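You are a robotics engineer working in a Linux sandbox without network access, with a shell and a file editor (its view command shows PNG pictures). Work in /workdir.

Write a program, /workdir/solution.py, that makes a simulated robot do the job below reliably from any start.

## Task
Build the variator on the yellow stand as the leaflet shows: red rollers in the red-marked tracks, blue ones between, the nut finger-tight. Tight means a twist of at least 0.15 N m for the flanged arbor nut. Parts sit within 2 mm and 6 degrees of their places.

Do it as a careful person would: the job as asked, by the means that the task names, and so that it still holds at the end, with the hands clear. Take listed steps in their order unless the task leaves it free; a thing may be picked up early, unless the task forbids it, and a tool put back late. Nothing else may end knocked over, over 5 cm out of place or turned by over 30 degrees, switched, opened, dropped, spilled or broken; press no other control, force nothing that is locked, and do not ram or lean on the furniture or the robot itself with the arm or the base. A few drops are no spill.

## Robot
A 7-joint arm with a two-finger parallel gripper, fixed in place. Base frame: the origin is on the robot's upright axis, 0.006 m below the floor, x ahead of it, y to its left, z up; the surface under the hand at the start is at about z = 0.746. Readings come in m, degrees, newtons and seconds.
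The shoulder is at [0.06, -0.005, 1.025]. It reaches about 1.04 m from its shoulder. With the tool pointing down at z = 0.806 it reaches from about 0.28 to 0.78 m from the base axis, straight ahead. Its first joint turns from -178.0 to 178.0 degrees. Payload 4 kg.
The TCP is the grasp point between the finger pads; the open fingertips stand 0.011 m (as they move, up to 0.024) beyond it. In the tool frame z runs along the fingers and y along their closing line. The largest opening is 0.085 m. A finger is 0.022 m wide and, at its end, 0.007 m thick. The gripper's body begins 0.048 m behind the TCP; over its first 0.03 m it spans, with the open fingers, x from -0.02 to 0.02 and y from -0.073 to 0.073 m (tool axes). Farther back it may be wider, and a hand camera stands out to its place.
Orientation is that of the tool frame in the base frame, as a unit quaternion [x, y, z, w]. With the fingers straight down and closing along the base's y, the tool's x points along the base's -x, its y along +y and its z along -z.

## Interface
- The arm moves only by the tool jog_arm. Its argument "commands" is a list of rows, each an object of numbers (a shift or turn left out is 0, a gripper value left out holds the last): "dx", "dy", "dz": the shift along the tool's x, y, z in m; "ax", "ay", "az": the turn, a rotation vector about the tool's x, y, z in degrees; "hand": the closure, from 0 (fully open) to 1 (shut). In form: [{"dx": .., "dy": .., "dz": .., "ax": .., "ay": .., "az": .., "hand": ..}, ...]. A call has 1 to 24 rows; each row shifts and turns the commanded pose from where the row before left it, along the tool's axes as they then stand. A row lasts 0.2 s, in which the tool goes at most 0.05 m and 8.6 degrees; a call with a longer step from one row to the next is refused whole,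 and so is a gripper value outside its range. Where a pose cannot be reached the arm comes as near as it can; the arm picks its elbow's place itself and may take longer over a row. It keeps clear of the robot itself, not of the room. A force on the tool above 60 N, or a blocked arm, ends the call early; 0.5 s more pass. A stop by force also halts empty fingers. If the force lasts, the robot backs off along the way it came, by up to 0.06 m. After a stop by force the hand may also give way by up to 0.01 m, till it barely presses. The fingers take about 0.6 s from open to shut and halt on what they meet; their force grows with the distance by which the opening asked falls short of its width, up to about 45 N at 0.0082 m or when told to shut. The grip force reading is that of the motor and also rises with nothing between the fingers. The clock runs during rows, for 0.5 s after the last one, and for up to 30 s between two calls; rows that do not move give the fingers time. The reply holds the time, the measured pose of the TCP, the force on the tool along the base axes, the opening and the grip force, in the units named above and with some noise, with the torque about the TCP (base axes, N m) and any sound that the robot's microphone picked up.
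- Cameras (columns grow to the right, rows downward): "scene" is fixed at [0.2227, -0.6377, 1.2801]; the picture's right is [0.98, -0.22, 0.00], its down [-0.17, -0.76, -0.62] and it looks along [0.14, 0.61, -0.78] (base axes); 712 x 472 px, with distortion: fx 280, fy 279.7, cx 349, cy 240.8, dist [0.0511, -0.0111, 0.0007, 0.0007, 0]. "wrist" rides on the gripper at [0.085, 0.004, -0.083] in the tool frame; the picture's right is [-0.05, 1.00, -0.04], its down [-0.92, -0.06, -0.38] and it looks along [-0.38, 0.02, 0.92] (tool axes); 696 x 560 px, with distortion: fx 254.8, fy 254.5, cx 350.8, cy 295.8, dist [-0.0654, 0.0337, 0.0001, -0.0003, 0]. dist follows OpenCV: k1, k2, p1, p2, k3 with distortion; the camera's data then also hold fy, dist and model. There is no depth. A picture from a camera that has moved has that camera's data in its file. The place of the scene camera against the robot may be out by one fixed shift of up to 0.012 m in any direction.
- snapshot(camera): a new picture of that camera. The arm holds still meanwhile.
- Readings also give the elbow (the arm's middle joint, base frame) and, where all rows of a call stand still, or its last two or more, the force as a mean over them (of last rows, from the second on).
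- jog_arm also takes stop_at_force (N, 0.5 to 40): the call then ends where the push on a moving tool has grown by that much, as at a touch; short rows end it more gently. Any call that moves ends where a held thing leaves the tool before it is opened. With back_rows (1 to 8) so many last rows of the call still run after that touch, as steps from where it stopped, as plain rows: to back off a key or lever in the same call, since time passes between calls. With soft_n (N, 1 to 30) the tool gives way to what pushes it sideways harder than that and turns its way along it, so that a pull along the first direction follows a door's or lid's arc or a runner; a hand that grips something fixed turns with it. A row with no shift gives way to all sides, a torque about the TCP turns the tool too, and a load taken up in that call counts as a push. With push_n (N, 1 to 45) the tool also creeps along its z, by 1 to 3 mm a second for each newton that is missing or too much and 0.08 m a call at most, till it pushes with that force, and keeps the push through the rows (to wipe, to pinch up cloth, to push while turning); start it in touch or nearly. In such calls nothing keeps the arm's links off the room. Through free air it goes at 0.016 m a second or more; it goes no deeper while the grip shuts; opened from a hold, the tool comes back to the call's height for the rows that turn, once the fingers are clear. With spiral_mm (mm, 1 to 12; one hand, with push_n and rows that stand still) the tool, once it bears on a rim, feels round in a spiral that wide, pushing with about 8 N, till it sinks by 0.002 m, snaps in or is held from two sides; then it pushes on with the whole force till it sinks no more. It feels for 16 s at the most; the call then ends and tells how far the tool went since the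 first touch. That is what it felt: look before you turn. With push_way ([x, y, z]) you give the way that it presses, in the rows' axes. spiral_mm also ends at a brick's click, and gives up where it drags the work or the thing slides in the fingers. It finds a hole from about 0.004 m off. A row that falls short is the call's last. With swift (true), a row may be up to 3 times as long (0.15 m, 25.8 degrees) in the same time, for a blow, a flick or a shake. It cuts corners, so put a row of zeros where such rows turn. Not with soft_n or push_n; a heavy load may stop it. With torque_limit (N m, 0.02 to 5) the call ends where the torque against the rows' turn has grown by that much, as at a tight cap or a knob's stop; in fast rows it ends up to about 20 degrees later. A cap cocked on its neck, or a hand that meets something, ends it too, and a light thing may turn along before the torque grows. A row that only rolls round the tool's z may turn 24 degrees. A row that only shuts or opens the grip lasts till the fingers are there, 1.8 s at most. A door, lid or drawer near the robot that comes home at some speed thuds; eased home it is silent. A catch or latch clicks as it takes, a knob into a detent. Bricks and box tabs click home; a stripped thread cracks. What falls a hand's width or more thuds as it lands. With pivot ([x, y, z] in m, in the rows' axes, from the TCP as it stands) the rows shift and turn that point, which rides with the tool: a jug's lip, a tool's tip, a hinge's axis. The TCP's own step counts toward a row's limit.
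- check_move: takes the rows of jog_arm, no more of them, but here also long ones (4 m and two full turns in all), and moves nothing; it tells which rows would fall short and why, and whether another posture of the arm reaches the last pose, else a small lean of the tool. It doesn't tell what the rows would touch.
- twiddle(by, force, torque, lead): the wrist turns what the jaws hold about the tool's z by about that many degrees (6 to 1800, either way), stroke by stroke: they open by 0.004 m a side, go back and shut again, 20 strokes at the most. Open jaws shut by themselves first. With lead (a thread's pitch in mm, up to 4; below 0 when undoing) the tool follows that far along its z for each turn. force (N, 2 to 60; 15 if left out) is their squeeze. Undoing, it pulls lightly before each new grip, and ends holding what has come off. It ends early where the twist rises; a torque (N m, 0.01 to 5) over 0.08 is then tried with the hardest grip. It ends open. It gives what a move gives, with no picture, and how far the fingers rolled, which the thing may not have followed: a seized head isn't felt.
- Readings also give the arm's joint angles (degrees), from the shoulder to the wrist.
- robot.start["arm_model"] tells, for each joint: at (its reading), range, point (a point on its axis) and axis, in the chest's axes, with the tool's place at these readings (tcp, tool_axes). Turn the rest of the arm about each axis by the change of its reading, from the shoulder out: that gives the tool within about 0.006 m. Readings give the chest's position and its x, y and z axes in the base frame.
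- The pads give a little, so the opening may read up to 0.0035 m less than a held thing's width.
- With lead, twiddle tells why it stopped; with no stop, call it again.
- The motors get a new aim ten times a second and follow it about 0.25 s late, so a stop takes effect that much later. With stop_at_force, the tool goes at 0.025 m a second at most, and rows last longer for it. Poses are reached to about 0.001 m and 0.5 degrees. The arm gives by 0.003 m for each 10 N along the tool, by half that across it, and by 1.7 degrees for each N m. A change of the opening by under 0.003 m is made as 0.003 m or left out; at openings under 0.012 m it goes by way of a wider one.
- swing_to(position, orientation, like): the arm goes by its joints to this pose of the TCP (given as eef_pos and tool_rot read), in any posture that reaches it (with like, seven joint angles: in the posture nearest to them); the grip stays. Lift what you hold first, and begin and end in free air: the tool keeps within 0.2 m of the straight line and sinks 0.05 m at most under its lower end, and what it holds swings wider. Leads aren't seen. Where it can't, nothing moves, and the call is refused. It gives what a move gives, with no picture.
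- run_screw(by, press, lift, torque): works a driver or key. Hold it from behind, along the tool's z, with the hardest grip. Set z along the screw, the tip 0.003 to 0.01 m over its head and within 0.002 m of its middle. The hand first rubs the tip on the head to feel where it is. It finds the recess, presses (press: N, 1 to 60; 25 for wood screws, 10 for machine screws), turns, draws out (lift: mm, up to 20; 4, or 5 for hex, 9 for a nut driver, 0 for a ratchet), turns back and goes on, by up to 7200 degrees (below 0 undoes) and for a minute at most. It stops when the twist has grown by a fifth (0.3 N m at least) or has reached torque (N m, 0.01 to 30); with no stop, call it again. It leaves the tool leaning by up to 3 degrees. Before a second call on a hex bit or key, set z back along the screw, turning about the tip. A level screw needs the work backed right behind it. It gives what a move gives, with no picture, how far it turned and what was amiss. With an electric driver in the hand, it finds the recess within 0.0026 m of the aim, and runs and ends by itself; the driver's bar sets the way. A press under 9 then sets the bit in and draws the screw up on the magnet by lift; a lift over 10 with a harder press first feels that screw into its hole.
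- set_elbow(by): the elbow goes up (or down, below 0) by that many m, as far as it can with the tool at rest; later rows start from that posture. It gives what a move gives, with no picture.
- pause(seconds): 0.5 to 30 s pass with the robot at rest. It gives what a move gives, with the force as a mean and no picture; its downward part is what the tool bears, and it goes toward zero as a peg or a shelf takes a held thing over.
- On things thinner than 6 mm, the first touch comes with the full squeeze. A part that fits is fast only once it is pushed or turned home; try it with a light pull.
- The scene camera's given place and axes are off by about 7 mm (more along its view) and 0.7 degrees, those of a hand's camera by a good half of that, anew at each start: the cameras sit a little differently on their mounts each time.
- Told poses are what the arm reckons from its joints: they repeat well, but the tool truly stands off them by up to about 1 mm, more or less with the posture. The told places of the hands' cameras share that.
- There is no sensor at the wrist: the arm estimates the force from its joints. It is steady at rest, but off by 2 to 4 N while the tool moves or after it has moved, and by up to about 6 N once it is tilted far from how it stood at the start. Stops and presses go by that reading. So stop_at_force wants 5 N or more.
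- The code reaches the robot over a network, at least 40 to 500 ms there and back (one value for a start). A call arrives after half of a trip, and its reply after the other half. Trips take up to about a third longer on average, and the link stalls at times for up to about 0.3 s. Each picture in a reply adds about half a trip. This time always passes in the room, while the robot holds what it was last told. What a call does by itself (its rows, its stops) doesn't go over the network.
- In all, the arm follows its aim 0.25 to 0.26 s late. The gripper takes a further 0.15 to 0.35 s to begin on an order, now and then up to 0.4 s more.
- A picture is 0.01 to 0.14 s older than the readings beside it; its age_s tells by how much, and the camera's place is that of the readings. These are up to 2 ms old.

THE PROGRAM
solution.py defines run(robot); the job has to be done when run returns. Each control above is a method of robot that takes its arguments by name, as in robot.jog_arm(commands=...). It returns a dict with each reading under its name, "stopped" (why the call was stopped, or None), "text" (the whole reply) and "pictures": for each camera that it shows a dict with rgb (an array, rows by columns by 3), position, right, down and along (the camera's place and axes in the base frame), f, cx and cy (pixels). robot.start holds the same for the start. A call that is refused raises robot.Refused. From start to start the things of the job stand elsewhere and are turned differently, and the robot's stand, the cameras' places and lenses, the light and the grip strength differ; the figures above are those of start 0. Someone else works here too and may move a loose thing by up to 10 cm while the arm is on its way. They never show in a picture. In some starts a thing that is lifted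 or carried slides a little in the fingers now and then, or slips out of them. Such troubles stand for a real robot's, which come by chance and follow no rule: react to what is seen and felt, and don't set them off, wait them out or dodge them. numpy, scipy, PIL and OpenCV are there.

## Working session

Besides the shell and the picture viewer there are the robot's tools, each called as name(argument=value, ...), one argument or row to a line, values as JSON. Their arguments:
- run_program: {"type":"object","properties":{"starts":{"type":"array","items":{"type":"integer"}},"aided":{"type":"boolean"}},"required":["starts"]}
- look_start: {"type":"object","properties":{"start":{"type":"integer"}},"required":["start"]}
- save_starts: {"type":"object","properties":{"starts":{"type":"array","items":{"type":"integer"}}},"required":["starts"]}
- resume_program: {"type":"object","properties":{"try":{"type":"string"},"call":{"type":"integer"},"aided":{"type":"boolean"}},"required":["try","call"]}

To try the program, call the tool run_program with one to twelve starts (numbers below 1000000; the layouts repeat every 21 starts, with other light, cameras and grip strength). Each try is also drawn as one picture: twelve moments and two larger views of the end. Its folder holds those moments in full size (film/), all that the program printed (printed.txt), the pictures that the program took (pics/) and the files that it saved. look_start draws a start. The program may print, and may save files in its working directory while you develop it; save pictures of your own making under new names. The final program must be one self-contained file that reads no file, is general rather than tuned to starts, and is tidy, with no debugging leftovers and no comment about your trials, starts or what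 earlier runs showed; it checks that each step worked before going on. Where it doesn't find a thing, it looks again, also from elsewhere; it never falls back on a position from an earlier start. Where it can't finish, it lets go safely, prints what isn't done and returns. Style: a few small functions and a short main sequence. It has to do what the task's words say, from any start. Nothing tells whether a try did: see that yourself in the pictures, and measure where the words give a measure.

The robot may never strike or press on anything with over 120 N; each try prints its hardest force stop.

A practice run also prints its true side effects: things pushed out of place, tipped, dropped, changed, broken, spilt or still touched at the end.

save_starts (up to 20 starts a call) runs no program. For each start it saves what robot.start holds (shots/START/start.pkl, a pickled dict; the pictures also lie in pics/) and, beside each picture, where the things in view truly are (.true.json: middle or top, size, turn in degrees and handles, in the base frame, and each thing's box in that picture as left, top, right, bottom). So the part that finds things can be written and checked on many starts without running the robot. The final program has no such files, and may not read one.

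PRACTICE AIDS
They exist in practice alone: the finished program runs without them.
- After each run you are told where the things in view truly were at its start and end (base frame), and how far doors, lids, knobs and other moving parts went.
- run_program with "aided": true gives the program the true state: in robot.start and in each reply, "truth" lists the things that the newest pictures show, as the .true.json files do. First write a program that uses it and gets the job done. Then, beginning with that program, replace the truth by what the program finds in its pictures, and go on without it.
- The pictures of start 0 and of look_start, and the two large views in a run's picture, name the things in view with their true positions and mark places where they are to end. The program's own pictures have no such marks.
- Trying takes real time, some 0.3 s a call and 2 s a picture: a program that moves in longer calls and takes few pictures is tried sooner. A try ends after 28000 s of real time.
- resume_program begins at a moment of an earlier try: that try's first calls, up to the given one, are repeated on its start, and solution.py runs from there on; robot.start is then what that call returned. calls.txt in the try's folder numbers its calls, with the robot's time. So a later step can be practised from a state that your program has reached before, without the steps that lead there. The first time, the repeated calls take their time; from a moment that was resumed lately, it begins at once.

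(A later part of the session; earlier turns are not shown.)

```bash
cd /workdir && cat src/c_vision.py src/d_arm.py src/e_eye.py
```

```text
# ---------------------------------------------------------------- pictures

def camera_pose(picture):
    pose = shift(*np.multiply(picture["position"], 1000))
    axes = np.array([picture["right"], picture["down"], picture["along"]]).T
    pose[:3, :3] = Rotation.from_matrix(axes).as_matrix()
    return pose


def sample(image, pixels):
    """The image's values at these pixels, zero outside it."""
    flat = np.asarray(pixels, np.float32).reshape(-1, 2)
    rows = np.resize(flat, (len(flat) // 256 + 1, 256, 2))
    values = cv2.remap(image, rows, None, cv2.INTER_LINEAR).reshape(-1, *image.shape[2:])
    return np.float32(values[:len(flat)]).reshape(np.shape(pixels)[:-1] + image.shape[2:])


class View:
    """A picture with its camera's pose, its edges and the known things that block it."""

    def __init__(self, picture, pose, blockers=()):
        self.picture, self.pose, self.blockers = picture, pose, list(blockers)
        self.focal = np.array([picture["f"], picture.get("fy", picture["f"])])
        self.centre = np.array([picture["cx"], picture["cy"]])
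        self.distortion = picture.get("dist", np.zeros(5))
        self.rgb = np.ascontiguousarray(picture["rgb"], np.uint8)
        soft = cv2.GaussianBlur(16 * np.sqrt(self.rgb.astype(np.float32) + 4), (0, 0), 0.7)
        dx, dy = cv2.Scharr(soft, -1, 1, 0), cv2.Scharr(soft, -1, 0, 1)
        xx, yy, xy = (dx * dx).sum(2), (dy * dy).sum(2), (dx * dy).sum(2)
        self.dx, self.dy = dx.astype(np.int16), dy.astype(np.int16)
        self.grain = float(3 * np.sqrt(np.quantile(xx + yy, 0.3)) + 64)
        self.slant = np.dstack([xx - yy, 2 * xy]) / (xx + yy + self.grain ** 2)[..., None]

    def pixels(self, points):
        local = (points - self.pose[:3, 3]) @ self.pose[:3, :3]
        flat = local[..., :2] / np.maximum(local[..., 2:], 1)
        k1, k2, p1, p2, k3 = self.distortion
        r2 = np.minimum((flat ** 2).sum(-1, keepdims=True), 4)
        bent = flat * (1 + r2 * (k1 + r2 * (k2 + r2 * k3)) + 2 * flat @ [[p2], [p1]])
        return (bent + r2 * [p2, p1]) * self.focal + self.centre

    def shows(self, points, owner=None):
        """Whether each point is in the picture, and behind no blocker other than its owner."""
        pixels, eye = self.pixels(points), self.pose[:3, 3]
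        shown = ((pixels > 3) & (pixels < np.array(self.rgb.shape[1::-1]) - 4)).all(-1)
        shown &= unit(points - eye) @ self.pose[:3, 2] > 0.55
        for thing in self.blockers:
            if thing.shape is not owner:
                back = inv(thing.pose)
                shown[shown] = ~thing.shape.hides(carry(back, points[shown]), carry(back, eye))
        return shown

    def visible_edges(self, thing):
        """The numbers of the thing's edge points that this view should show."""
        shape, eye = thing.shape, carry(inv(thing.pose), self.pose[:3, 3])
        rays = eye - shape.points
        left, right = (rays * shape.left).sum(1) > 0, (rays * shape.right).sum(1) > 0
        edges = np.flatnonzero(np.where(shape.sharp, left | right, left != right))
        edges = edges[self.shows(carry(thing.pose, shape.points[edges]), shape)]
        return edges[~shape.hides(shape.points[edges], eye)]

    def trace(self, thing, edges):
        """The pixels of these edge points, and the edges' normals in the picture."""
        points = thing.shape.points[edges]
        ends = np.array([points, points + thing.shape.directions[edges] / 10])
        pixels, ahead = self.pixels(carry(thing.pose, ends))
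        return pixels, unit(ahead - pixels)[:, ::-1] * [1, -1]

    def support(self, pixels, normals):
        """How many of these edge points the picture bears out; edges that all run one way count little."""
        slants = np.c_[normals ** 2 @ [1, -1], 2 * normals.prod(1)]
        votes = (sample(self.slant, pixels) * slants).sum(-1)
        return votes.sum(-1) - 1.4 * length(votes @ (slants - slants.sum(0) / max(len(slants), 1)))

    def snap_to_edges(self, pixels, normals, reach):
        """The nearby edge along each normal, and how clear it is."""
        steps = np.arange(-2 * reach - 1, 2 * reach + 1.1, 0.5)
        line = pixels[:, None] + steps[:, None] * normals[:, None]
        nx, ny = normals.T[..., None, None]
        slope = length(sample(self.dx, line) * nx + sample(self.dy, line) * ny)
        before, here, after = slope[:, :-4], slope[:, 2:-2], slope[:, 4:]
        peaks = (here >= slope[:, 1:-3]) & (here > slope[:, 3:-1])
        merit = peaks * np.sqrt(here) * np.exp(-0.5 * (steps[2:-2] / reach) ** 2)
        best = np.arange(len(pixels)), merit.argmax(1)
        bend = np.maximum(2 * here - before - after, 1e-3)[best]
        offset = steps[2:-2][best[1]] + np.clip((after - before)[best] / bend / 2, -0.5, 0.5)
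        clarity = peaks[best] * here[best] ** 2 / (here[best] ** 2 + self.grain ** 2)
        return pixels + offset[:, None] * normals, clarity


def fit(scene, spread, reaches=(3, 2, 1.5, 1, 1)):
    """The numbers for which scene(numbers), a list of (view, thing), lies on the pictures' edges.

    spread tells how far from zero each number may be expected to lie.
    """
    numbers, spread = np.zeros(len(spread)), np.asarray(spread, float)
    for reach in reaches:
        matches = []
        for view, thing in scene(numbers * spread):
            edges = view.visible_edges(thing)
            pixels, normals = view.trace(thing, edges)
            matches.append((edges, normals, *view.snap_to_edges(pixels, normals, reach)))

        def misses(trial):
            return np.concatenate([
                ((view.pixels(carry(thing.pose, thing.shape.points[edges])) - found) * normals).sum(1)
                for (view, thing), (edges, normals, found, _) in zip(scene(trial * spread), matches)])

        clarity = np.concatenate([match[3] for match in matches])
        miss, prior = misses(numbers), np.eye(len(numbers))
        slopes = np.array([(misses(numbers + 0.01 * row) - miss) / 0.01 for row in prior])
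        step = np.zeros_like(numbers)
        for _ in range(5):
            weighted = slopes * clarity / (1 + ((miss + step @ slopes) / (0.5 * reach)) ** 2)
            step = -np.linalg.solve(weighted @ slopes.T + prior, weighted @ miss + numbers)
        numbers = numbers + step
    return numbers * spread


def nearest(views, point):
    """The few views that show the point best."""
    showing = [view for view in views if view.shows(point[None])[0]]
    return sorted(showing or views, key=lambda view: length(view.pose[:3, 3] - point))[:4]


def likeness(thing, views):
    """How well the pictures show the thing's edges and colour where they belong; about 1 is usual."""
    shape, body = thing.shape, carry(thing.pose, thing.shape.body)
    traces = [view.trace(thing, shape.telling(thing.pose, view.visible_edges(thing))) for view in views]
    support = sum(view.support(*trace) for view, trace in zip(views, traces))
    colours = np.concatenate([sample(v.rgb, v.pixels(body[v.shows(body, shape)])) for v in views])
    colour = colours.sum(0) / max(len(colours), 1)
    return support / (sum(len(pixels) for pixels, _ in traces) + 10) / shape.clarity * shape.resembles(colour)


def refined(thing, views, spread=(3, 3, 3, 5, 5, 10), axes=np.eye(4)):
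    """The thing fitted to the pictures; spread is its freedom along and about these axes."""
    def moved(numbers):
        by, about = numbers.reshape(2, 3) @ axes[:3, :3].T
        return Thing(thing.shape, nudged(thing.pose, by, about))

    result = moved(fit(lambda numbers: [(view, moved(numbers)) for view in views], spread))
    return result._replace(score=likeness(result, views))


def search(shape, views, spots, attitudes):
    """A quick likeness of the shape for each attitude at each of these spots, which lie close together."""
    centre = spots.mean(0)
    things = [Thing(shape, shift(*centre) @ attitude) for attitude in attitudes]
    views = [(v, (v.pixels(spots) - v.pixels(centre))[:, None]) for v in nearest(views, centre)]
    body = carry(things[0].pose, shape.body[:12])
    suits = shape.resembles(np.median([sample(view.rgb, view.pixels(body) + offsets).mean(1)
                                       for view, offsets in views], 0))
    votes, counts = np.zeros((len(things), len(spots))), np.full((len(things), 1), 30)
    likely = suits > 0.5
    for row, thing in enumerate(things if likely.any() else ()):
        for view, offsets in views:
            edges = shape.telling(thing.pose, view.visible_edges(thing))
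            pixels, normals = view.trace(thing, edges[::len(edges) // 70 + 1])
            votes[row, likely] += view.support(pixels + offsets[likely], normals)
            counts[row] += len(pixels)
    return votes / counts * suits


def candidates(shape, views, spots, attitudes, count=1):
    """The likeliest poses of the shape among these spots and attitudes, the best first."""
    spots = spots.reshape(-1, 3)
    scores, rows = np.zeros(len(spots)), np.zeros(len(spots), int)
    patches = (spots[:, :2] - spots[:, :2].min(0)) // 60 @ [1, 1000]
    for patch in np.unique(patches):
        here = np.flatnonzero(patches == patch)
        table = search(shape, views, spots[here], attitudes)
        scores[here], rows[here] = table.max(0), table.argmax(0)
    for _ in range(count):
        top = scores.argmax()
        yield Thing(shape, shift(*spots[top]) @ attitudes[rows[top]], scores[top])
        scores[length(spots[:, :2] - spots[top, :2]) < shape.radius] = -1


# ---------------------------------------------------------------- the arm

def downward(yaw):
    """The tool pointing down, with its camera on the side of this heading."""
    return turn(yaw * Z) @ turn(180 * X)


class Arm:
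    """The robot's controls in poses and mm.

    aim is the commanded pose, pose the measured one, and load the width of what is held.
    """

    def __init__(self, robot):
        self.robot, self.load = robot, 0
        model = robot.start["arm_model"]
        base, shoulder, _, elbow, _, wrist, _ = np.multiply(model["point"], 1000)
        self.shoulder = np.multiply(robot.start["chest position"], 1000) + [*base[:2], shoulder[2]]
        self.links = length(np.diff([shoulder, elbow, wrist, np.multiply(model["tcp"], 1000)], axis=0))
        self.read(robot.start)

    def read(self, reply):
        self.pose = self.aim = shift(*np.multiply(reply["eef_pos"], 1000))
        self.pose[:3, :3] = Rotation.from_quat(reply["tool_rot"]).as_matrix()
        self.opening = reply["opening"] * 1000

    def call(self, control, **arguments):
        """Use a control; tells why it stopped early, if it did."""
        try:
            reply = getattr(self.robot, control)(**arguments)
        except self.robot.Refused as refusal:
            raise NoWay(f"the robot refused a move ({refusal})") from refusal
        self.read(reply)
        if self.opening < self.load - 3:
            self.load = 0
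            raise Trouble("it slipped out of the fingers")
        return reply["stopped"]

    def outward(self, point):
        return unit((point - self.shoulder) * [1, 1, 0])

    def posture(self, pose):
        """The joint angles for this pose with the elbow up, or None if it is out of reach."""
        upper, fore, last = self.links
        wrist = carry(pose, -last * Z) - self.shoulder
        bend = (wrist @ wrist - upper ** 2 - fore ** 2) / (2 * upper * fore)
        if not -0.8 < bend < 0.96:
            return None
        elbow = np.arccos(bend)
        lift = (np.arctan2(length(wrist[:2]), wrist[2])
                - np.arctan2(fore * np.sin(elbow), upper + fore * bend))
        lift, elbow = np.degrees([lift, elbow])
        forearm = turn(heading(wrist) * Z) @ turn((lift + elbow) * Y)
        roll, pitch, spin = Rotation.from_matrix((forearm.T @ pose)[:3, :3]).as_euler("ZYZ", True)
        return [heading(wrist), lift, 0, elbow, -roll, pitch, wrapped(180 - spin)]

    def reaches(self, pose):
        joints = self.posture(pose)
        return joints is not None and joints[5] < 112 and abs(joints[6]) < 165

    def drawn_in(self, pose):
        """The pose, brought as much nearer to the robot as its reach requires."""
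        options = (nudged(pose, -way * self.outward(pose[:3, 3])) for way in range(0, 200, 5))
        return next(filter(self.posture, options), pose)

    def effort(self, pose):
        """How far the tool is from pointing down, with its camera turned away from the robot."""
        twist = wrapped(heading(pose[:3, 0]) - heading(pose[:3, 3] - self.shoulder))
        return np.degrees(np.arccos(min(-pose[2, 2], 1))) + abs(twist) / 20

    def swing(self, goal):
        """Go through free air by the joints."""
        joints = self.posture(goal)
        if joints is None:
            raise NoWay("a place is out of reach")
        if self.call("swing_to", position=(goal[:3, 3] / 1000).tolist(),
                     orientation=Rotation.from_matrix(goal[:3, :3]).as_quat().tolist(),
                     like=np.clip(joints, -170, 170).tolist()):
            raise Trouble("the arm was stopped on its way")

    def travel(self, goal):
        """Swing there, if need be by way of a plain posture."""
        try:
            self.swing(goal)
        except NoWay:
            halfway = (self.pose[:3, 3] + goal[:3, 3]) / 2
            self.swing(self.drawn_in(shift(*halfway) @ downward(heading(self.outward(halfway)))))
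            self.swing(goal)

    def jog(self, goal, speed, **options):
        """Go in a straight line; tells why the arm stopped, if it did."""
        by, about = difference(goal, self.aim)
        count = int(max(length(by) / (0.2 * speed), length(about) / 8)) + 1
        rows = []
        for share in np.arange(count) / count:
            step = np.array([by / 1000, about]) @ nudged(self.aim, about=share * about)[:3, :3] / count
            rows.append(dict(zip(("dx", "dy", "dz", "ax", "ay", "az"), step.ravel().tolist())))
        for first in range(0, count, 24):
            stopped = self.call("jog_arm", commands=rows[first:first + 24], **options)
            if stopped:
                return stopped
        self.aim = goal

    def move(self, goal, speed=150):
        """Go in a straight line through free air, where the measured pose corrects the aim."""
        if self.jog(goal, speed):
            raise Trouble("the arm was stopped on its way")
        by, about = difference(self.pose, goal)
        share = 0.3 if length(by) < 1.5 and length(about) < 1 else 1
        self.aim = nudged(goal, share * by, share * about)

    def feel(self, goal, speed=10):
        """Go gently until something is touched; tells how far above the goal that was."""
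        self.jog(goal, speed, stop_at_force=7)
        return self.pose[2, 3] - goal[2, 3]

    def grip(self, opening):
        """Drive the fingers to this opening, or against what lies between them."""
        aim, self.load = self.aim, 0
        self.call("jog_arm", commands=[{"hand": float(np.clip(1 - opening / 85, 0, 1))}])
        self.aim = aim


# ---------------------------------------------------------------- the wrist camera

FINGER_STRIPS = [Prism(box(10.9, 11, y, y + 5.2), -26.3, 7.5) for y in (43.9, -49.1)]
TABLE_HEIGHTS = np.arange(722, 772, 8)


class Eye:
    """The wrist camera. told is its place on the tool as given, mount as calibrated."""

    def __init__(self, arm):
        self.arm = arm
        self.told = self.mount = inv(arm.pose) @ camera_pose(self.picture())

    def picture(self, camera="wrist"):
        return self.arm.robot.snapshot(camera=camera)["pictures"][camera]

    def look(self, blockers=()):
        """A new view, which also holds the tool's pose at that moment."""
        picture = self.picture()
        tool = camera_pose(picture) @ inv(self.told)
        view = View(picture, tool @ self.mount, [Thing(hand(round(self.arm.opening)), tool), *blockers])
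        view.tool = tool
        return view

    def look_at(self, target, distance, yaw=0, tilt=0):
        """A view of the target; yaw and tilt count from the way out from the robot."""
        out = self.arm.outward(target)
        for angle in range(tilt, 70, 3):
            pose = turn(angle * np.cross(out, Z)) @ downward(heading(out) + yaw)
            pose[:3, 3] = target - carry(pose, self.mount[:3, 3] + distance * unit(Z - 0.25 * X))
            if self.arm.posture(pose):
                break
        self.arm.travel(self.arm.drawn_in(pose))
        return self.look()

    def tour(self, centre):
        """Views of the table on both sides of this place."""
        out, stops = self.arm.outward(centre), [(130, 60), (370, 40), (360, -140), (130, -130)]
        return [self.look_at(centre + left * np.cross(Z, out) + ahead * out, 320, tilt=12)
                for left, ahead in stops + [(-left, ahead) for left, ahead in stops[::-1]]]

    def calibrate(self, stand, views, reaches, fingers=0):
        """Fit the camera's mount, with the stand's pose and size, to views from all round.

        The open fingers, which every picture shows, count as much as so many views.
        """
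        mount = self.mount
        mean = View(dict(views[0].picture, rgb=sum(v.rgb / len(views) for v in views)), mount)
        strips = [(mean, Thing(Shape(FINGER_STRIPS), np.eye(4)))] * fingers

        def scene(numbers):
            mean.pose = self.mount = nudged(mount, numbers[:3], numbers[3:6])
            for view in views:
                view.pose = view.tool @ self.mount
            pose = nudged(stand.pose, numbers[6:9], numbers[9] * Z)
            pose[:3, :3] *= 1 + numbers[10]
            return [(view, Thing(stand.shape, pose)) for view in views] + strips

        spread = [5, 5, 5, 0.5, 0.5, 0.5, 5, 5, 8, 3, 0.04]
        pose = scene(fit(scene, spread, reaches))[0][1].pose
        shape = Shape(STAND, stand.shape.size * pose[2, 2])
        pose[:3, :3] /= pose[2, 2]
        return Thing(shape, pose, likeness(Thing(shape, pose), views))


def yellow_patch(views):
    """The middle of the most stand-like yellow patch at the table's height."""
    grid = around((0, 0), 900, 4, [TABLE_HEIGHTS.mean() + 11])[:, :, 0]
    scores = []
    for view in views:
        rgb = sample(view.rgb, view.pixels(grid))
        yellow = (np.minimum(rgb[..., 0], 1.4 * rgb[..., 1]) - rgb[..., 2]) / (rgb.max(2) + 40)
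        scores.append(cv2.blur(yellow, (31, 31)) - 0.7 * cv2.blur(yellow, (61, 61)))
    return grid.reshape(-1, 3)[np.max(scores, 0).argmax()]


def survey(eye):
    """The stand, and views of the table round it; calibrates the camera on the way."""
    arm, scene = eye.arm, eye.picture("scene")
    clues = [View(scene, camera_pose(scene)), eye.look()]
    for distance in (270, 300, 330):
        views = [eye.look_at(yellow_patch(clues), distance + 70)]
        centre = yellow_patch(views)
        views += [eye.look_at(centre, distance, yaw) for yaw in (-120, 120, 0)]
        out = arm.outward(centre)
        attitudes = [turn((heading(out) - angle) * Z) for angle in range(0, 180, 3)]
        stand, = candidates(Shape(STAND, 0.96), views[:1], around(centre, 20, 2, TABLE_HEIGHTS), attitudes)
        stand.pose[2, 3] = TABLE_HEIGHTS.mean()
        stand = eye.calibrate(stand, views, (14, 12, 10, 8, 6, 5, 4, 3, 2))
        if stand.score > 0.75:
            views += eye.tour(centre)
            stand = eye.calibrate(stand, views, (6, 5, 4, 3, 2, 1.5))
            return eye.calibrate(stand, views, (3, 2, 1.5, 1, 1), fingers=10), views
        eye.mount = eye.told
        clues = [eye.look_at(carry(turn(angle * Z), [550, 0, centre[2]]), 450) for angle in (30, -15, -60)]
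    raise Trouble("the yellow stand is not to be seen")
```

```bash
cd /workdir && cat src/f_parts.py
```

```text
# ---------------------------------------------------------------- the parts

# The fingers close to this width along the axis, on the point at this height. Their tips reach
# past it by depth, and no corner of them may sink further under it than room.
Hold = namedtuple("Hold", "width axis height depth room")

# A part looks the same when spun by its period. rests are the turns that lay it on a face, the
# usual one first. It ends at the height seat over the table. The hand takes it to proud above
# that, leaning by slant at the most.
Kind = namedtuple("Kind", "name count prisms colour clarity period rests seat holds proud slant",
                  defaults=[0, 33])
ROUND, UPRIGHT, LEANING, LYING, OVERTURNED = 5, 0 * Y, 35 * Y, 90 * Y, 180 * Y

KINDS = [
    Kind("finned face", 1, FINNED, (168, 168, 153), 0.77, ROUND, [UPRIGHT, LEANING], 23.3,
         [Hold(30.4, Y, 26, 4, 4.7)]),
    Kind("shim", 1, SHIM, (228, 208, 125), 0.8, ROUND, [UPRIGHT, LEANING], 52.3,
         [Hold(32, Y, 0.6, 4.6, 6.5)]),
    Kind("boss", 1, BOSS, (128, 119, 99), 0.66, ROUND, [UPRIGHT, LYING], 53.5,
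         [Hold(24, Y, 28, 8, 10)]),
    Kind("movable face", 1, MOVABLE, (124, 122, 110), 0.63, 120, [UPRIGHT, LEANING], 53.5,
         [Hold(34.6, Y, 31, 7, 9)]),
    *(Kind(name, 3, ROLLER, colour, 0.58, ROUND, [LYING, UPRIGHT], 71.3,
           [Hold(14, Z, 7, 1.5, 7), Hold(17.6, Y, 7, 3, 5.5)], proud=5, slant=8)
      for name, colour in (("red roller", (175, 63, 48)), ("blue roller", (67, 95, 142)))),
    Kind("ramp plate", 1, RAMP, (95, 98, 97), 0.6, 120, [UPRIGHT, LEANING], 82.5,
         [Hold(42, Y, 8.5, 4, 4.7)]),
    Kind("slide guide", 3, GUIDE, (198, 192, 164), 0.68, 360,
         [UPRIGHT, LYING, -LYING, 90 * X, -90 * X, OVERTURNED], 80.9,
         [Hold(16, Y, 10, 3.3, 5), Hold(11.4, X, 10, 3.3, 5)]),
    Kind("collar", 1, COLLAR, (84, 84, 80), 0.62, ROUND, [UPRIGHT, LEANING, LYING], 95.3,
         [Hold(26, Y, 8, 4, 6)]),
    Kind("washer", 1, WASHER, (212, 209, 201), 0.83, ROUND, [UPRIGHT, LEANING], 107.3,
         [Hold(28, Y, 1, 4.5, 7)]),
    Kind("nut", 1, NUT, (170, 148, 82), 0.54, 60, [UPRIGHT, LEANING, 102 * Y, OVERTURNED], 109.3,
         [Hold(19, Y, 8, 4, 5.3), Hold(24.4, X, 1, 3, 6)], proud=6.5, slant=4),
]


def tone(rgb):
    """A colour's redness and blueness, and the logarithm of its brightness."""
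    bright = np.max(rgb, -1, keepdims=True) + 15
    return np.concatenate([np.dot(rgb, [[1, 0], [-1, -1], [0, 1]]) / bright, np.log(bright)], -1)


class Part(Shape):
    """A kind of part, in the size that it has here."""

    def __init__(self, kind, size):
        super().__init__(kind.prisms, size, kind.clarity)
        self.kind = kind
        self.spins = np.array([turn(angle * Z) for angle in range(0, 360, kind.period)])

    def resembles(self, rgb):
        usual = tone(self.kind.colour)
        slack = [0.1 + 0.2 * length(usual[:2])] * 2 + [0.5]
        return np.clip(2 - np.abs((tone(rgb) - usual) / slack).max(-1), 0, 1)

    def telling(self, pose, edges):
        """Of a guide, only the lit upper face stands out from wood."""
        if self.kind.prisms is not GUIDE:
            return edges
        up = pose[2, :3]
        lit = (np.maximum(self.left @ up, self.right @ up) > 0.6) & ((self.points - self.height / 2 * Z) @ up > 0)
        return edges[lit[edges]]

    def resting(self, rest, yaws):
        """Its poses on a level surface, with its middle over the origin."""
        pose = turn(rest) @ shift(z=-self.height / 2)
        pose[2, 3] -= carry(pose, self.points)[:, 2].min()
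        return [turn(yaw * Z) @ pose for yaw in yaws]

    def aspects(self, rest, step):
        """Those of its resting poses that look clearly different."""
        span = 360 if self.kind.period == 360 or length(rest) % 180 else step
        return self.resting(rest, range(0, span, step))


# ---------------------------------------------------------------- finding things

FAINT, CREDIBLE, CERTAIN = 0.36, 0.5, 0.66
LEVEL, LOOSE = (3, 3, 3, 0.1, 0.1, 10), (3, 3, 3, 15, 15, 10)


def middle(thing):
    return carry(thing.pose, thing.shape.height / 2 * Z)


def outline(thing):
    return carry(thing.pose, thing.shape.points)


def best(things):
    return max(things, key=lambda thing: thing.score)


def best_spin(thing, views, angles, spread=LEVEL):
    """The thing refined from the likeliest of these spins about its axis."""
    options = [Thing(thing.shape, thing.pose @ turn(angle * Z)) for angle in angles]
    options.sort(key=lambda option: -likeness(option, views))
    return best(refined(option, views, spread) for option in options[:3])


def pinpoint(thing, views, rests):
    """The pose of a part that lies about there, in one of these rests."""
    part, options = thing.shape, []
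    views = nearest(views, middle(thing))
    spots = around(middle(thing), 6, 1, outline(thing)[:, 2].min() + np.arange(-9, 10, 3))
    guesses = [next(candidates(part, views, spots, part.aspects(rest, 15))) for rest in rests]
    for guess in guesses + [thing]:
        found = refined(guess, views, LEVEL)
        leaning = refined(refined(found, views, LOOSE), views, LOOSE)
        found, spread = (leaning, LOOSE) if leaning.score > found.score + 0.08 else (found, LEVEL)
        if part.kind.period in (60, 120):
            found = best_spin(found, views, range(0, part.kind.period, 5), spread)
        options.append(found._replace(score=found.score * (0.9 if options else 1)))
    return best(options)


def find_leaflet(views, foot, out):
    """The pose of the leaflet's lower edge, which is looked for behind the stand's foot."""
    edge, span = Shape([Prism(box(-210, 210, 0, 3), 0, 2)]), np.arange(-150, 150)[:, None]
    attitudes = [turn((heading(out) - 90 + angle) * Z) for angle in np.arange(-30, 30, 0.5)]
    line, = candidates(edge, views, foot + (230 + span) * out, attitudes)
    line, = candidates(edge, views, carry(line.pose, 1.5 * span * X), [turn(heading(line.pose[:, 0]) * Z)])
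    return line.pose
```

```bash
cd /workdir && cat src/g_bench.py
```

```text
# ---------------------------------------------------------------- planning

Grasp = namedtuple("Grasp", "thing tool width usual")


def grasps(thing):
    """All ways to take the part, with the fingers closing as nearly level as they can."""
    part, axis = thing.shape, thing.pose[:3, 2]
    for hold in part.kind.holds:
        width, centre = hold.width * part.size, carry(thing.pose, hold.height * part.size * Z)
        lines = part.spins[:, :3, :3] @ hold.axis
        lines = np.unique(np.vstack([lines, -lines]).round(6), axis=0) @ thing.pose[:3, :3].T
        for line in lines[np.abs(lines[:, 2]) < min(np.abs(lines[:, 2]).min() + 0.15, 0.55)]:
            side = unit(np.cross(axis if axis[2] > 0.7 else Z, line))
            straight = shift(*centre)
            straight[:3, :3] = np.c_[side, line, np.cross(side, line)]
            for tilt in (*range(-30, 31, 5), 45, 60):
                sin, cos = abs(np.sin(np.radians(tilt))) + 1e-6, np.cos(np.radians(tilt))
                aside = np.clip(11 - (hold.room - hold.depth * cos) / sin, 0, 6.5)
                depth = min(hold.depth, (hold.room - (11 - aside) * sin) / cos)
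                tool = straight @ turn(tilt * Y) @ shift(np.sign(tilt) * aside, 0, depth - fingertip(width))
                yield Grasp(thing, tool, width, hold is part.kind.holds[0])


class Bench:
    """What is known to be on the table, and which moves that leaves room for."""

    def __init__(self, eye):
        self.arm, self.wrist = eye.arm, Shape(WRIST)
        stand, self.views = survey(eye)
        self.foot, self.size = stand.pose[:3, 3], stand.shape.size
        self.leaflet = find_leaflet(self.views, self.foot, self.arm.outward(self.foot))
        self.parts = [Part(kind, self.size) for kind in KINDS]
        self.built, self.loose, self.bumps, self.blanks = [stand], [], [], []
        self.face = self.red_track = None
        for part in sorted(self.parts, key=lambda part: -part.radius - part.height):
            self.look_for(part, self.views, self.foot, 560)

    def missing(self, part):
        return sum(thing.shape is part for thing in self.built + self.loose) < part.kind.count

    def spots(self, centre, radius):
        """Where a part may lie about this place: on the table, a board, a peg or a large thing."""
        table = self.foot[2]
        layers = [around(centre, radius, 2, table + np.array([0, 9, 18]))]
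        layers += [around(middle(thing), 60, 2, np.arange(table + 27, outline(thing)[:, 2].max(), 9))
                   for thing in self.built[:1] + self.loose if thing.shape.radius > 40]
        spots = np.vstack([layer.reshape(-1, 3) for layer in layers])
        across, behind = (spots @ axis[:3] + axis[3] for axis in inv(self.leaflet)[:2])
        return spots[(np.abs(behind + 170) < 330) & ((np.abs(across) > 215) | (behind < 0))]

    def plausibility(self, thing):
        """A sighting's score, less if it lies on something known or where a close look showed nothing."""
        score, centre = thing.score, middle(thing)
        for others, axes in ((self.built, 3), (self.loose, 2)):
            for other in others:
                gap = middle(other) - centre
                if length(gap[:axes]) < min(thing.shape.radius, other.shape.radius, 15):
                    return 0
                if length(gap[:2]) < other.shape.radius:
                    score = 0.75 * thing.score
        return score * 0.75 ** sum(length(centre - blank) < 12 for blank in self.blanks)

    def look_for(self, part, views, centre, radius):
        """Take note of the missing parts of this kind that the views show about this place."""
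        spots = self.spots(centre, radius)
        for rest in part.kind.rests:
            if self.missing(part):
                roughs = candidates(part, views, spots, part.aspects(rest, 30), 4 + 2 * part.kind.count)
                found = [pinpoint(rough, views, [rest]) for rough in roughs]
                for thing in sorted(found, key=self.plausibility, reverse=True):
                    if self.missing(part) and self.plausibility(thing) > CREDIBLE:
                        self.loose.append(thing)

    def forget(self, thing):
        self.loose = [other for other in self.loose if other is not thing]

    def register(self, views):
        """Bring the poses of the built parts into line with these close views."""
        def scene(by):
            return [(view, Thing(thing.shape, nudged(thing.pose, by)))
                    for view in views for thing in self.built if thing.shape.radius > 40]

        if self.face:
            self.built[self.face] = best_spin(
                self.built[self.face], views, np.arange(-12, 13, 1.5), (1, 1, 0.5, 0.01, 0.01, 2))
        by = fit(scene, (1, 1, 1))
        self.built = [thing if number == self.face else Thing(thing.shape, nudged(thing.pose, by))
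                      for number, thing in enumerate(self.built)]

    def add(self, thing, views):
        """Count the part as built in. The movable face shows which tracks are marked red."""
        def redness(angle):
            marks = carry(thing.pose, [self.size * carry(turn((angle + third) * Z), [38, 0, 12])
                                       for third in (0, 120, 240)])
            return sum(tone(sample(view.rgb, view.pixels(marks)))[:, 0].sum() for view in views)

        if thing.shape.kind.prisms is MOVABLE:
            self.face, self.red_track = len(self.built), max((30, 90), key=redness)
        self.built.append(thing)

    def confirm(self, part, views, least):
        """Whether the views show one more such part in its seat; if so, it counts as built in."""
        angles = range(0, part.kind.period if part.kind.name in ("movable face", "nut") else 1, 5)
        for seat in self.seats(part):
            home = best_spin(Thing(part, seat), views, angles, (2, 2, 0.3, 0.1, 0.1, 3))
            spots = around(seat[:3, 3], 4, 1, seat[2, 3] + np.arange(12))
            found = refined(*candidates(part, views, spots, [attitude(home.pose)]), views, LOOSE)
            proud = found.pose[2, 3] > seat[2, 3] + 2.2 and found.score > home.score + 0.1
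            if home.score > least and not proud:
                self.add(home, views)
                return True
        return False

    def seats(self, part, held=False):
        """The vacant poses for the part in the variator; a held roller keeps the fingers off the hub."""
        kind, size = part.kind, self.size
        if kind.count == 1 and kind.prisms is not RAMP:
            pose = self.built[0].pose @ shift(z=kind.seat * size)
            if kind.prisms is MOVABLE:
                pose[:2, 3] = middle(self.built[-1])[:2]
            return [pose]
        face = self.built[self.face]
        pose = face.pose @ shift(z=(kind.seat - face.shape.kind.seat) * size)
        if kind.prisms is RAMP:
            return [pose]
        if kind.prisms is GUIDE:
            ways = [shift(45.4 * size)]
        else:
            track = turn((self.red_track + (0 if kind.name == "red roller" else 60)) * Z)
            ways = [track @ shift((26.3 + 2.5 * held) * size) @ turn(side * X) @ shift(z=-7 * size) for side in (90, -90)]
        seats = [Thing(part, pose @ turn(third * Z) @ way) for third in (0, 120, 240) for way in ways]
        taken = [middle(thing) for thing in self.built if thing.shape is part]
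        return [seat.pose for seat in seats if all(length(middle(seat) - place) > 20 for place in taken)]

    def clearings(self, part):
        """Plain, empty places beside the stand, the best first."""
        def clutter(spot):
            patch = around(spot, part.radius + 14, 2, [spot[2] + 5])
            edges = [length(sample(v.slant, v.pixels(patch))).mean() for v in nearest(self.views, spot)]
            return np.mean(edges) + sum(length(middle(thing) - spot) < thing.shape.radius + part.radius + 35
                                        for thing in self.loose)

        spots = self.foot + np.c_[circle(110 + part.radius, 24), np.zeros(24)]
        return sorted(spots[np.abs(length((spots - self.arm.shoulder)[:, :2]) - 510) < 170], key=clutter)[:3]

    def is_free(self, tool, opening, strict=True):
        """Whether the hand can be there, clear of the table, the leaflet and, if strict, the parts."""
        sheet = carry(self.leaflet @ turn(60 * X), lattice(range(-228, 229, 6), range(0, 310, 6), [4]))
        points = np.vstack([sheet.reshape(-1, 3), *self.bumps,
                            *map(outline, self.built + self.loose if strict else [])])
        return all(carry(tool, shape.points)[:, 2].min() > self.foot[2] + clearance
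                   and not shape.contains(carry(inv(tool), points)).any()
                   for shape, clearance in ((hand(round(opening)), -9), (self.wrist, 12)))

    def ways(self, goals, held, slant, rise, strict):
        """Tool poses that put the held part in one of these poses from this height, the best first."""
        tools = (np.array(goals)[:, None] @ held.shape.spins @ inv(held.pose)).reshape(-1, 4, 4)
        tools = tools[(-tools[:, 2, 2] > np.cos(np.radians(slant))) & (np.abs(tools[:, 2, 1]) < 0.12)]
        return (tool for tool in sorted(tools, key=self.arm.effort)
                if self.arm.reaches(tool) and self.arm.reaches(nudged(tool, rise * Z))
                and self.is_free(tool, 40, strict))

    def headroom(self, part):
        """How far over its seat the part is clear of the arbor."""
        return self.built[0].shape.height - part.kind.seat * self.size + (18 if part.kind.prisms is ROLLER else 12)

    def way_to_seat(self, held):
        part = held.shape
        return next(self.ways(self.seats(part, True), held, part.kind.slant, self.headroom(part), False), None)

    def way_to_table(self, held, rests, spots):
        ways = (tool for rest in rests if rest is not LEANING for spot in spots for tool in self.ways(
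            shift(*spot) @ held.shape.aspects(rest, 15), held, 65, 30, True))
        return next(ways, None)

    def choose_grasp(self, thing):
        """The best grasp from which the part can be built in or, failing that, be laid down better."""
        part, spots = thing.shape, self.clearings(thing.shape)
        options = sorted(grasps(thing), key=lambda grasp: self.arm.effort(grasp.tool))
        for strict in (True, False):
            for rest in (None, *part.kind.rests):
                for grasp in options:
                    tool, held = grasp.tool, Thing(part, inv(grasp.tool) @ thing.pose)
                    if (self.arm.reaches(tool) and self.arm.reaches(nudged(tool, 30 * Z))
                            and (grasp.usual and self.way_to_seat(held) is not None if rest is None
                                 else self.way_to_table(held, [rest], spots) is not None)
                            and not hand(round(grasp.width + 3)).contains(outline(held)).any()
                            and self.is_free(tool, grasp.width + 7, strict)):
                        return grasp
        raise Trouble("there is no way to take it")
```

```bash
cd /workdir && cat src/h_build.py
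```

```text
# ---------------------------------------------------------------- handling

PECKS = [(0, 0), (0, 0), *circle(0.8, 2), *circle(1.7, 2), *spun(circle(0.9, 4), 45),
         *circle(2.7, 2), *spun(circle(1.8, 4), 45)]


class Fitter:
    """Moves the parts. held is the part in the hand, with its pose in the tool frame."""

    def __init__(self, arm):
        self.arm, self.eye = arm, Eye(arm)
        self.bench = Bench(self.eye)
        self.held = self.origin = None

    def aloft(self, pose):
        """The pose, at a height where the hand clears all that is on the table."""
        lowest = min(pose[2, 3], outline(Thing(self.bench.wrist, pose))[:, 2].min() + 20)
        return self.arm.drawn_in(nudged(pose, (self.bench.foot[2] + 200 - lowest) * Z))

    def rise(self):
        above = self.aloft(self.arm.aim)
        if above[2, 3] > self.arm.pose[2, 3] + 5:
            self.arm.move(above)

    def fly_over(self, pose):
        self.rise()
        self.arm.travel(self.aloft(pose))

    def stepped_back(self, tool, rise, back=60, aside=0):
        """A pose above the tool's from which the camera looks more nearly straight down on its work."""
        pose = self.arm.drawn_in(nudged(tool, carry(turn(heading(tool[:, 0]) * Z), [-back, aside, rise])))
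        return pose if self.bench.is_free(pose, 60) else self.arm.drawn_in(nudged(tool, (rise + 30) * Z))

    def look(self):
        held = [Thing(self.held.shape, self.arm.pose @ self.held.pose)] if self.arm.load else []
        return self.eye.look(self.bench.built + held)

    def seek(self, part):
        """Find a part again: under the hand first, then in its seat, then all over the table."""
        bench = self.bench
        centre = np.r_[self.arm.pose[:2, 3], bench.foot[2]]
        self.rise()
        self.arm.grip(85)
        for target in (centre, bench.foot):
            views = [self.eye.look_at(target + np.r_[aside, 0], 320) for aside in circle(70, 3)]
            for view in views:
                view.blockers += bench.built
            bench.look_for(part, views, target, 180)
            if not bench.missing(part) or target is bench.foot and bench.confirm(part, views, CREDIBLE):
                return
        bench.views = views + self.eye.tour(bench.foot)
        bench.look_for(part, bench.views, bench.foot, 620)

    def approach(self, thing):
        """Go close to a part and see how it lies; gives the grasp."""
        arm, bench, rests = self.arm, self.bench, thing.shape.kind.rests
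        grasp = bench.choose_grasp(thing)
        for _ in range(4):
            viewpoint = self.stepped_back(grasp.tool, 55)
            self.fly_over(viewpoint)
            arm.grip(grasp.width + 7)
            arm.move(viewpoint)
            views = [self.look()]
            seen = pinpoint(grasp.thing, views, rests)
            if seen.score > CREDIBLE:
                arm.move(arm.drawn_in(nudged(grasp.tool, 45 * Z)))
                arm.feel(nudged(grasp.tool, 22 * Z), speed=25)
                views.append(self.look())
                seen = pinpoint(grasp.thing, views, rests)
            if seen.score < CERTAIN or likeness(seen, views[-1:]) < FAINT:
                bench.blanks.append(middle(thing))
                raise Trouble("it is not where it was seen")
            planned, grasp = grasp, bench.choose_grasp(seen)
            if length(difference(grasp.tool, planned.tool)[1]) < 25 and grasp.width == planned.width:
                return grasp
        raise Trouble("it is not clear how it lies")

    def pick(self, thing):
        """Take a part and lift it. A thin one may lie flat, so that the fingers land beside it."""
        arm, bench = self.arm, self.bench
        bench.forget(thing)
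        grasp = self.approach(thing)
        arm.move(nudged(grasp.tool, 18 * Z))
        short = arm.feel(grasp.tool, speed=14)
        if thing.shape.height < 3 and 1.5 < short < 6.5:
            arm.jog(nudged(arm.aim, -1.5 * Z), speed=10)
        elif short > 3:
            tips = lattice([-8, 0, 8], np.array([-1, 1]) * (arm.opening / 2 + 3), [fingertip(arm.opening)])
            bench.bumps.append(carry(arm.pose, tips).reshape(-1, 3))
            bench.loose.append(grasp.thing)
            raise Trouble("something is in the way of the fingers")
        arm.grip(grasp.width - 10)
        if abs(arm.opening - grasp.width) > 2.5:
            arm.grip(max(arm.opening, grasp.width) + 7)
            raise Trouble("the fingers missed it")
        arm.load, self.origin = arm.opening, arm.pose
        self.held = Thing(thing.shape, inv(grasp.tool) @ grasp.thing.pose)
        self.held.pose[:3, 3] -= carry(inv(grasp.tool), arm.pose[:3, 3]) * [1, 0, 1]
        arm.move(nudged(arm.aim, 30 * Z), speed=60)

    def check_hold(self, view):
        """See how the part sits in the fingers, as it may have slid."""
        part, pose = self.held.shape, view.tool @ self.held.pose
        steady = refined(Thing(part, pose), [view], (1, 0.3, 0.3, 0.5, 2, 1), view.tool)
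        across = np.cross(unit(pose[:3, 3] - view.pose[:3, 3]), view.tool[:3, 1])
        spots = pose[:3, 3] + np.arange(-9, 9.1, 0.5)[:, None] * across
        attitudes = [turn(angle * view.tool[:3, 1]) @ attitude(pose) for angle in range(-20, 21, 5)]
        slid = refined(*candidates(part, [view], spots, attitudes), [view], (1, 0.3, 1, 1, 5, 2), view.tool)
        moved = slid.score > steady.score + 0.1 or length(difference(steady.pose, pose)[0]) > 1.3
        self.held = Thing(part, inv(view.tool) @ (slid if moved else steady).pose)

    def line_up(self):
        """Bring the held part over its seat; gives the tool's pose for that seat."""
        arm, bench, part = self.arm, self.bench, self.held.shape
        tool = bench.way_to_seat(self.held)
        if tool is None or abs(arm.load - part.kind.holds[0].width * part.size) > 2.5:
            raise Trouble("it cannot be built in as it is held")
        hover = nudged(tool, bench.headroom(part) * Z)
        self.fly_over(self.stepped_back(hover, 40))
        views = [self.look()]
        arm.move(hover, speed=80)
        views.append(self.look())
        bench.register(views)
        if part.kind.prisms is not ROLLER:
            self.check_hold(views[1])
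        tools = (np.array(bench.seats(part, True))[:, None] @ part.spins @ inv(self.held.pose)).reshape(-1, 4, 4)
        tool = min(tools, key=lambda option: sum(map(length, difference(option, tool))))
        if length(lean(-tool[:3, 2])) > 1.5 * part.kind.slant:
            raise Trouble("it has turned in the fingers")
        return tool

    def insert(self, tool):
        """Lower the held part into its fit, trying close by where it catches."""
        arm, part = self.arm, self.held.shape
        goal = nudged(tool, part.kind.proud * part.size * Z)
        goal[2, 3] = max(goal[2, 3], outline(self.bench.built[0])[:, 2].max() - PALM + 3)
        short = arm.pose[2, 3] - goal[2, 3] - 4
        for aside in PECKS:
            aim = nudged(goal, goal[:3, :2] @ aside * [1, 1, 0])
            arm.move(nudged(aim, (short + 4) * Z), speed=30)
            short = arm.feel(nudged(aim, -2 * Z)) - 2
            if short < 2.5:
                return
        arm.move(nudged(tool, self.bench.headroom(part) * Z), speed=40)
        raise Trouble("it does not go in")

    def tighten(self):
        """Run the nut down its thread until the twist is well above finger-tight."""
        self.arm.load = 0
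        for _ in range(6):
            stopped = self.arm.call("twiddle", by=1800, force=15, torque=0.4, lead=1.25 * float(self.bench.size))
            if stopped and "rose to the torque" in stopped:
                return
        raise Trouble("it does not become tight")

    def release(self):
        """Let go of the seated part, and see that it stays in its seat."""
        arm, part = self.arm, self.held.shape
        if arm.load:
            arm.grip(arm.load + 4)
        arm.move(nudged(arm.aim, 25 * Z), speed=60)
        views = [self.look()]
        arm.move(arm.drawn_in(nudged(arm.aim, max(self.bench.headroom(part) - 25, 0) * Z)))
        for viewpoint in [self.stepped_back(arm.aim, 10, *way) for way in ((45, 35), (100, -35))]:
            arm.move(viewpoint)
            views.append(self.look())
        if not self.bench.confirm(part, views, FAINT):
            raise Trouble("it does not lie in its seat")

    def lay_down(self):
        """Set the held part down beside the stand, on its usual face if the hand can turn that far."""
        arm, bench, part = self.arm, self.bench, self.held.shape
        tool = bench.way_to_table(self.held, part.kind.rests, bench.clearings(part))
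        tool = self.origin if tool is None else tool
        self.fly_over(tool)
        arm.move(arm.drawn_in(nudged(tool, 55 * Z)))
        arm.feel(nudged(tool, 8 * Z), speed=25)
        arm.feel(nudged(tool, -3 * Z))
        bench.loose.append(Thing(part, arm.pose @ self.held.pose))
        arm.grip(arm.load + 7)
        arm.move(nudged(arm.aim, 30 * Z), speed=60)

    def attempt(self, part):
        """One try at building in a part of this kind, from wherever the last one left off."""
        if self.arm.load:
            self.lay_down()
        if self.bench.missing(part):
            self.seek(part)
        things = [thing for thing in self.bench.loose if thing.shape is part]
        if things:
            self.pick(min(things, key=lambda thing: length(middle(thing) - self.bench.foot)))
            self.insert(self.line_up())
            if part.kind.prisms is NUT:
                self.tighten()
            self.release()

    def install(self, part):
        """Build in all parts of this kind, taking them anew or looking for them as need be."""
        reason = "it is not to be found"
        for _ in range(8 + 2 * part.kind.count):
            try:
                self.attempt(part)
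            except Trouble as trouble:
                reason = trouble
            if sum(thing.shape is part for thing in self.bench.built) == part.kind.count:
                return
        raise Trouble(f"{part.kind.name}: {reason}")

    def withdraw(self):
        """Put down whatever is still held, and lift the hand clear."""
        if self.arm.load:
            with suppress(Trouble):
                self.lay_down()
        with suppress(Trouble):
            self.rise()


def run(robot):
    steps = [kind.name for kind in KINDS]
    try:
        fitter = Fitter(Arm(robot))
        try:
            for part in fitter.bench.parts:
                fitter.install(part)
                steps.pop(0)
        finally:
            fitter.withdraw()
        print("The variator is built and its nut is tight.")
    except Trouble as trouble:
        print(f"Stopped ({trouble}). Not done: {', '.join(steps)}.")
```

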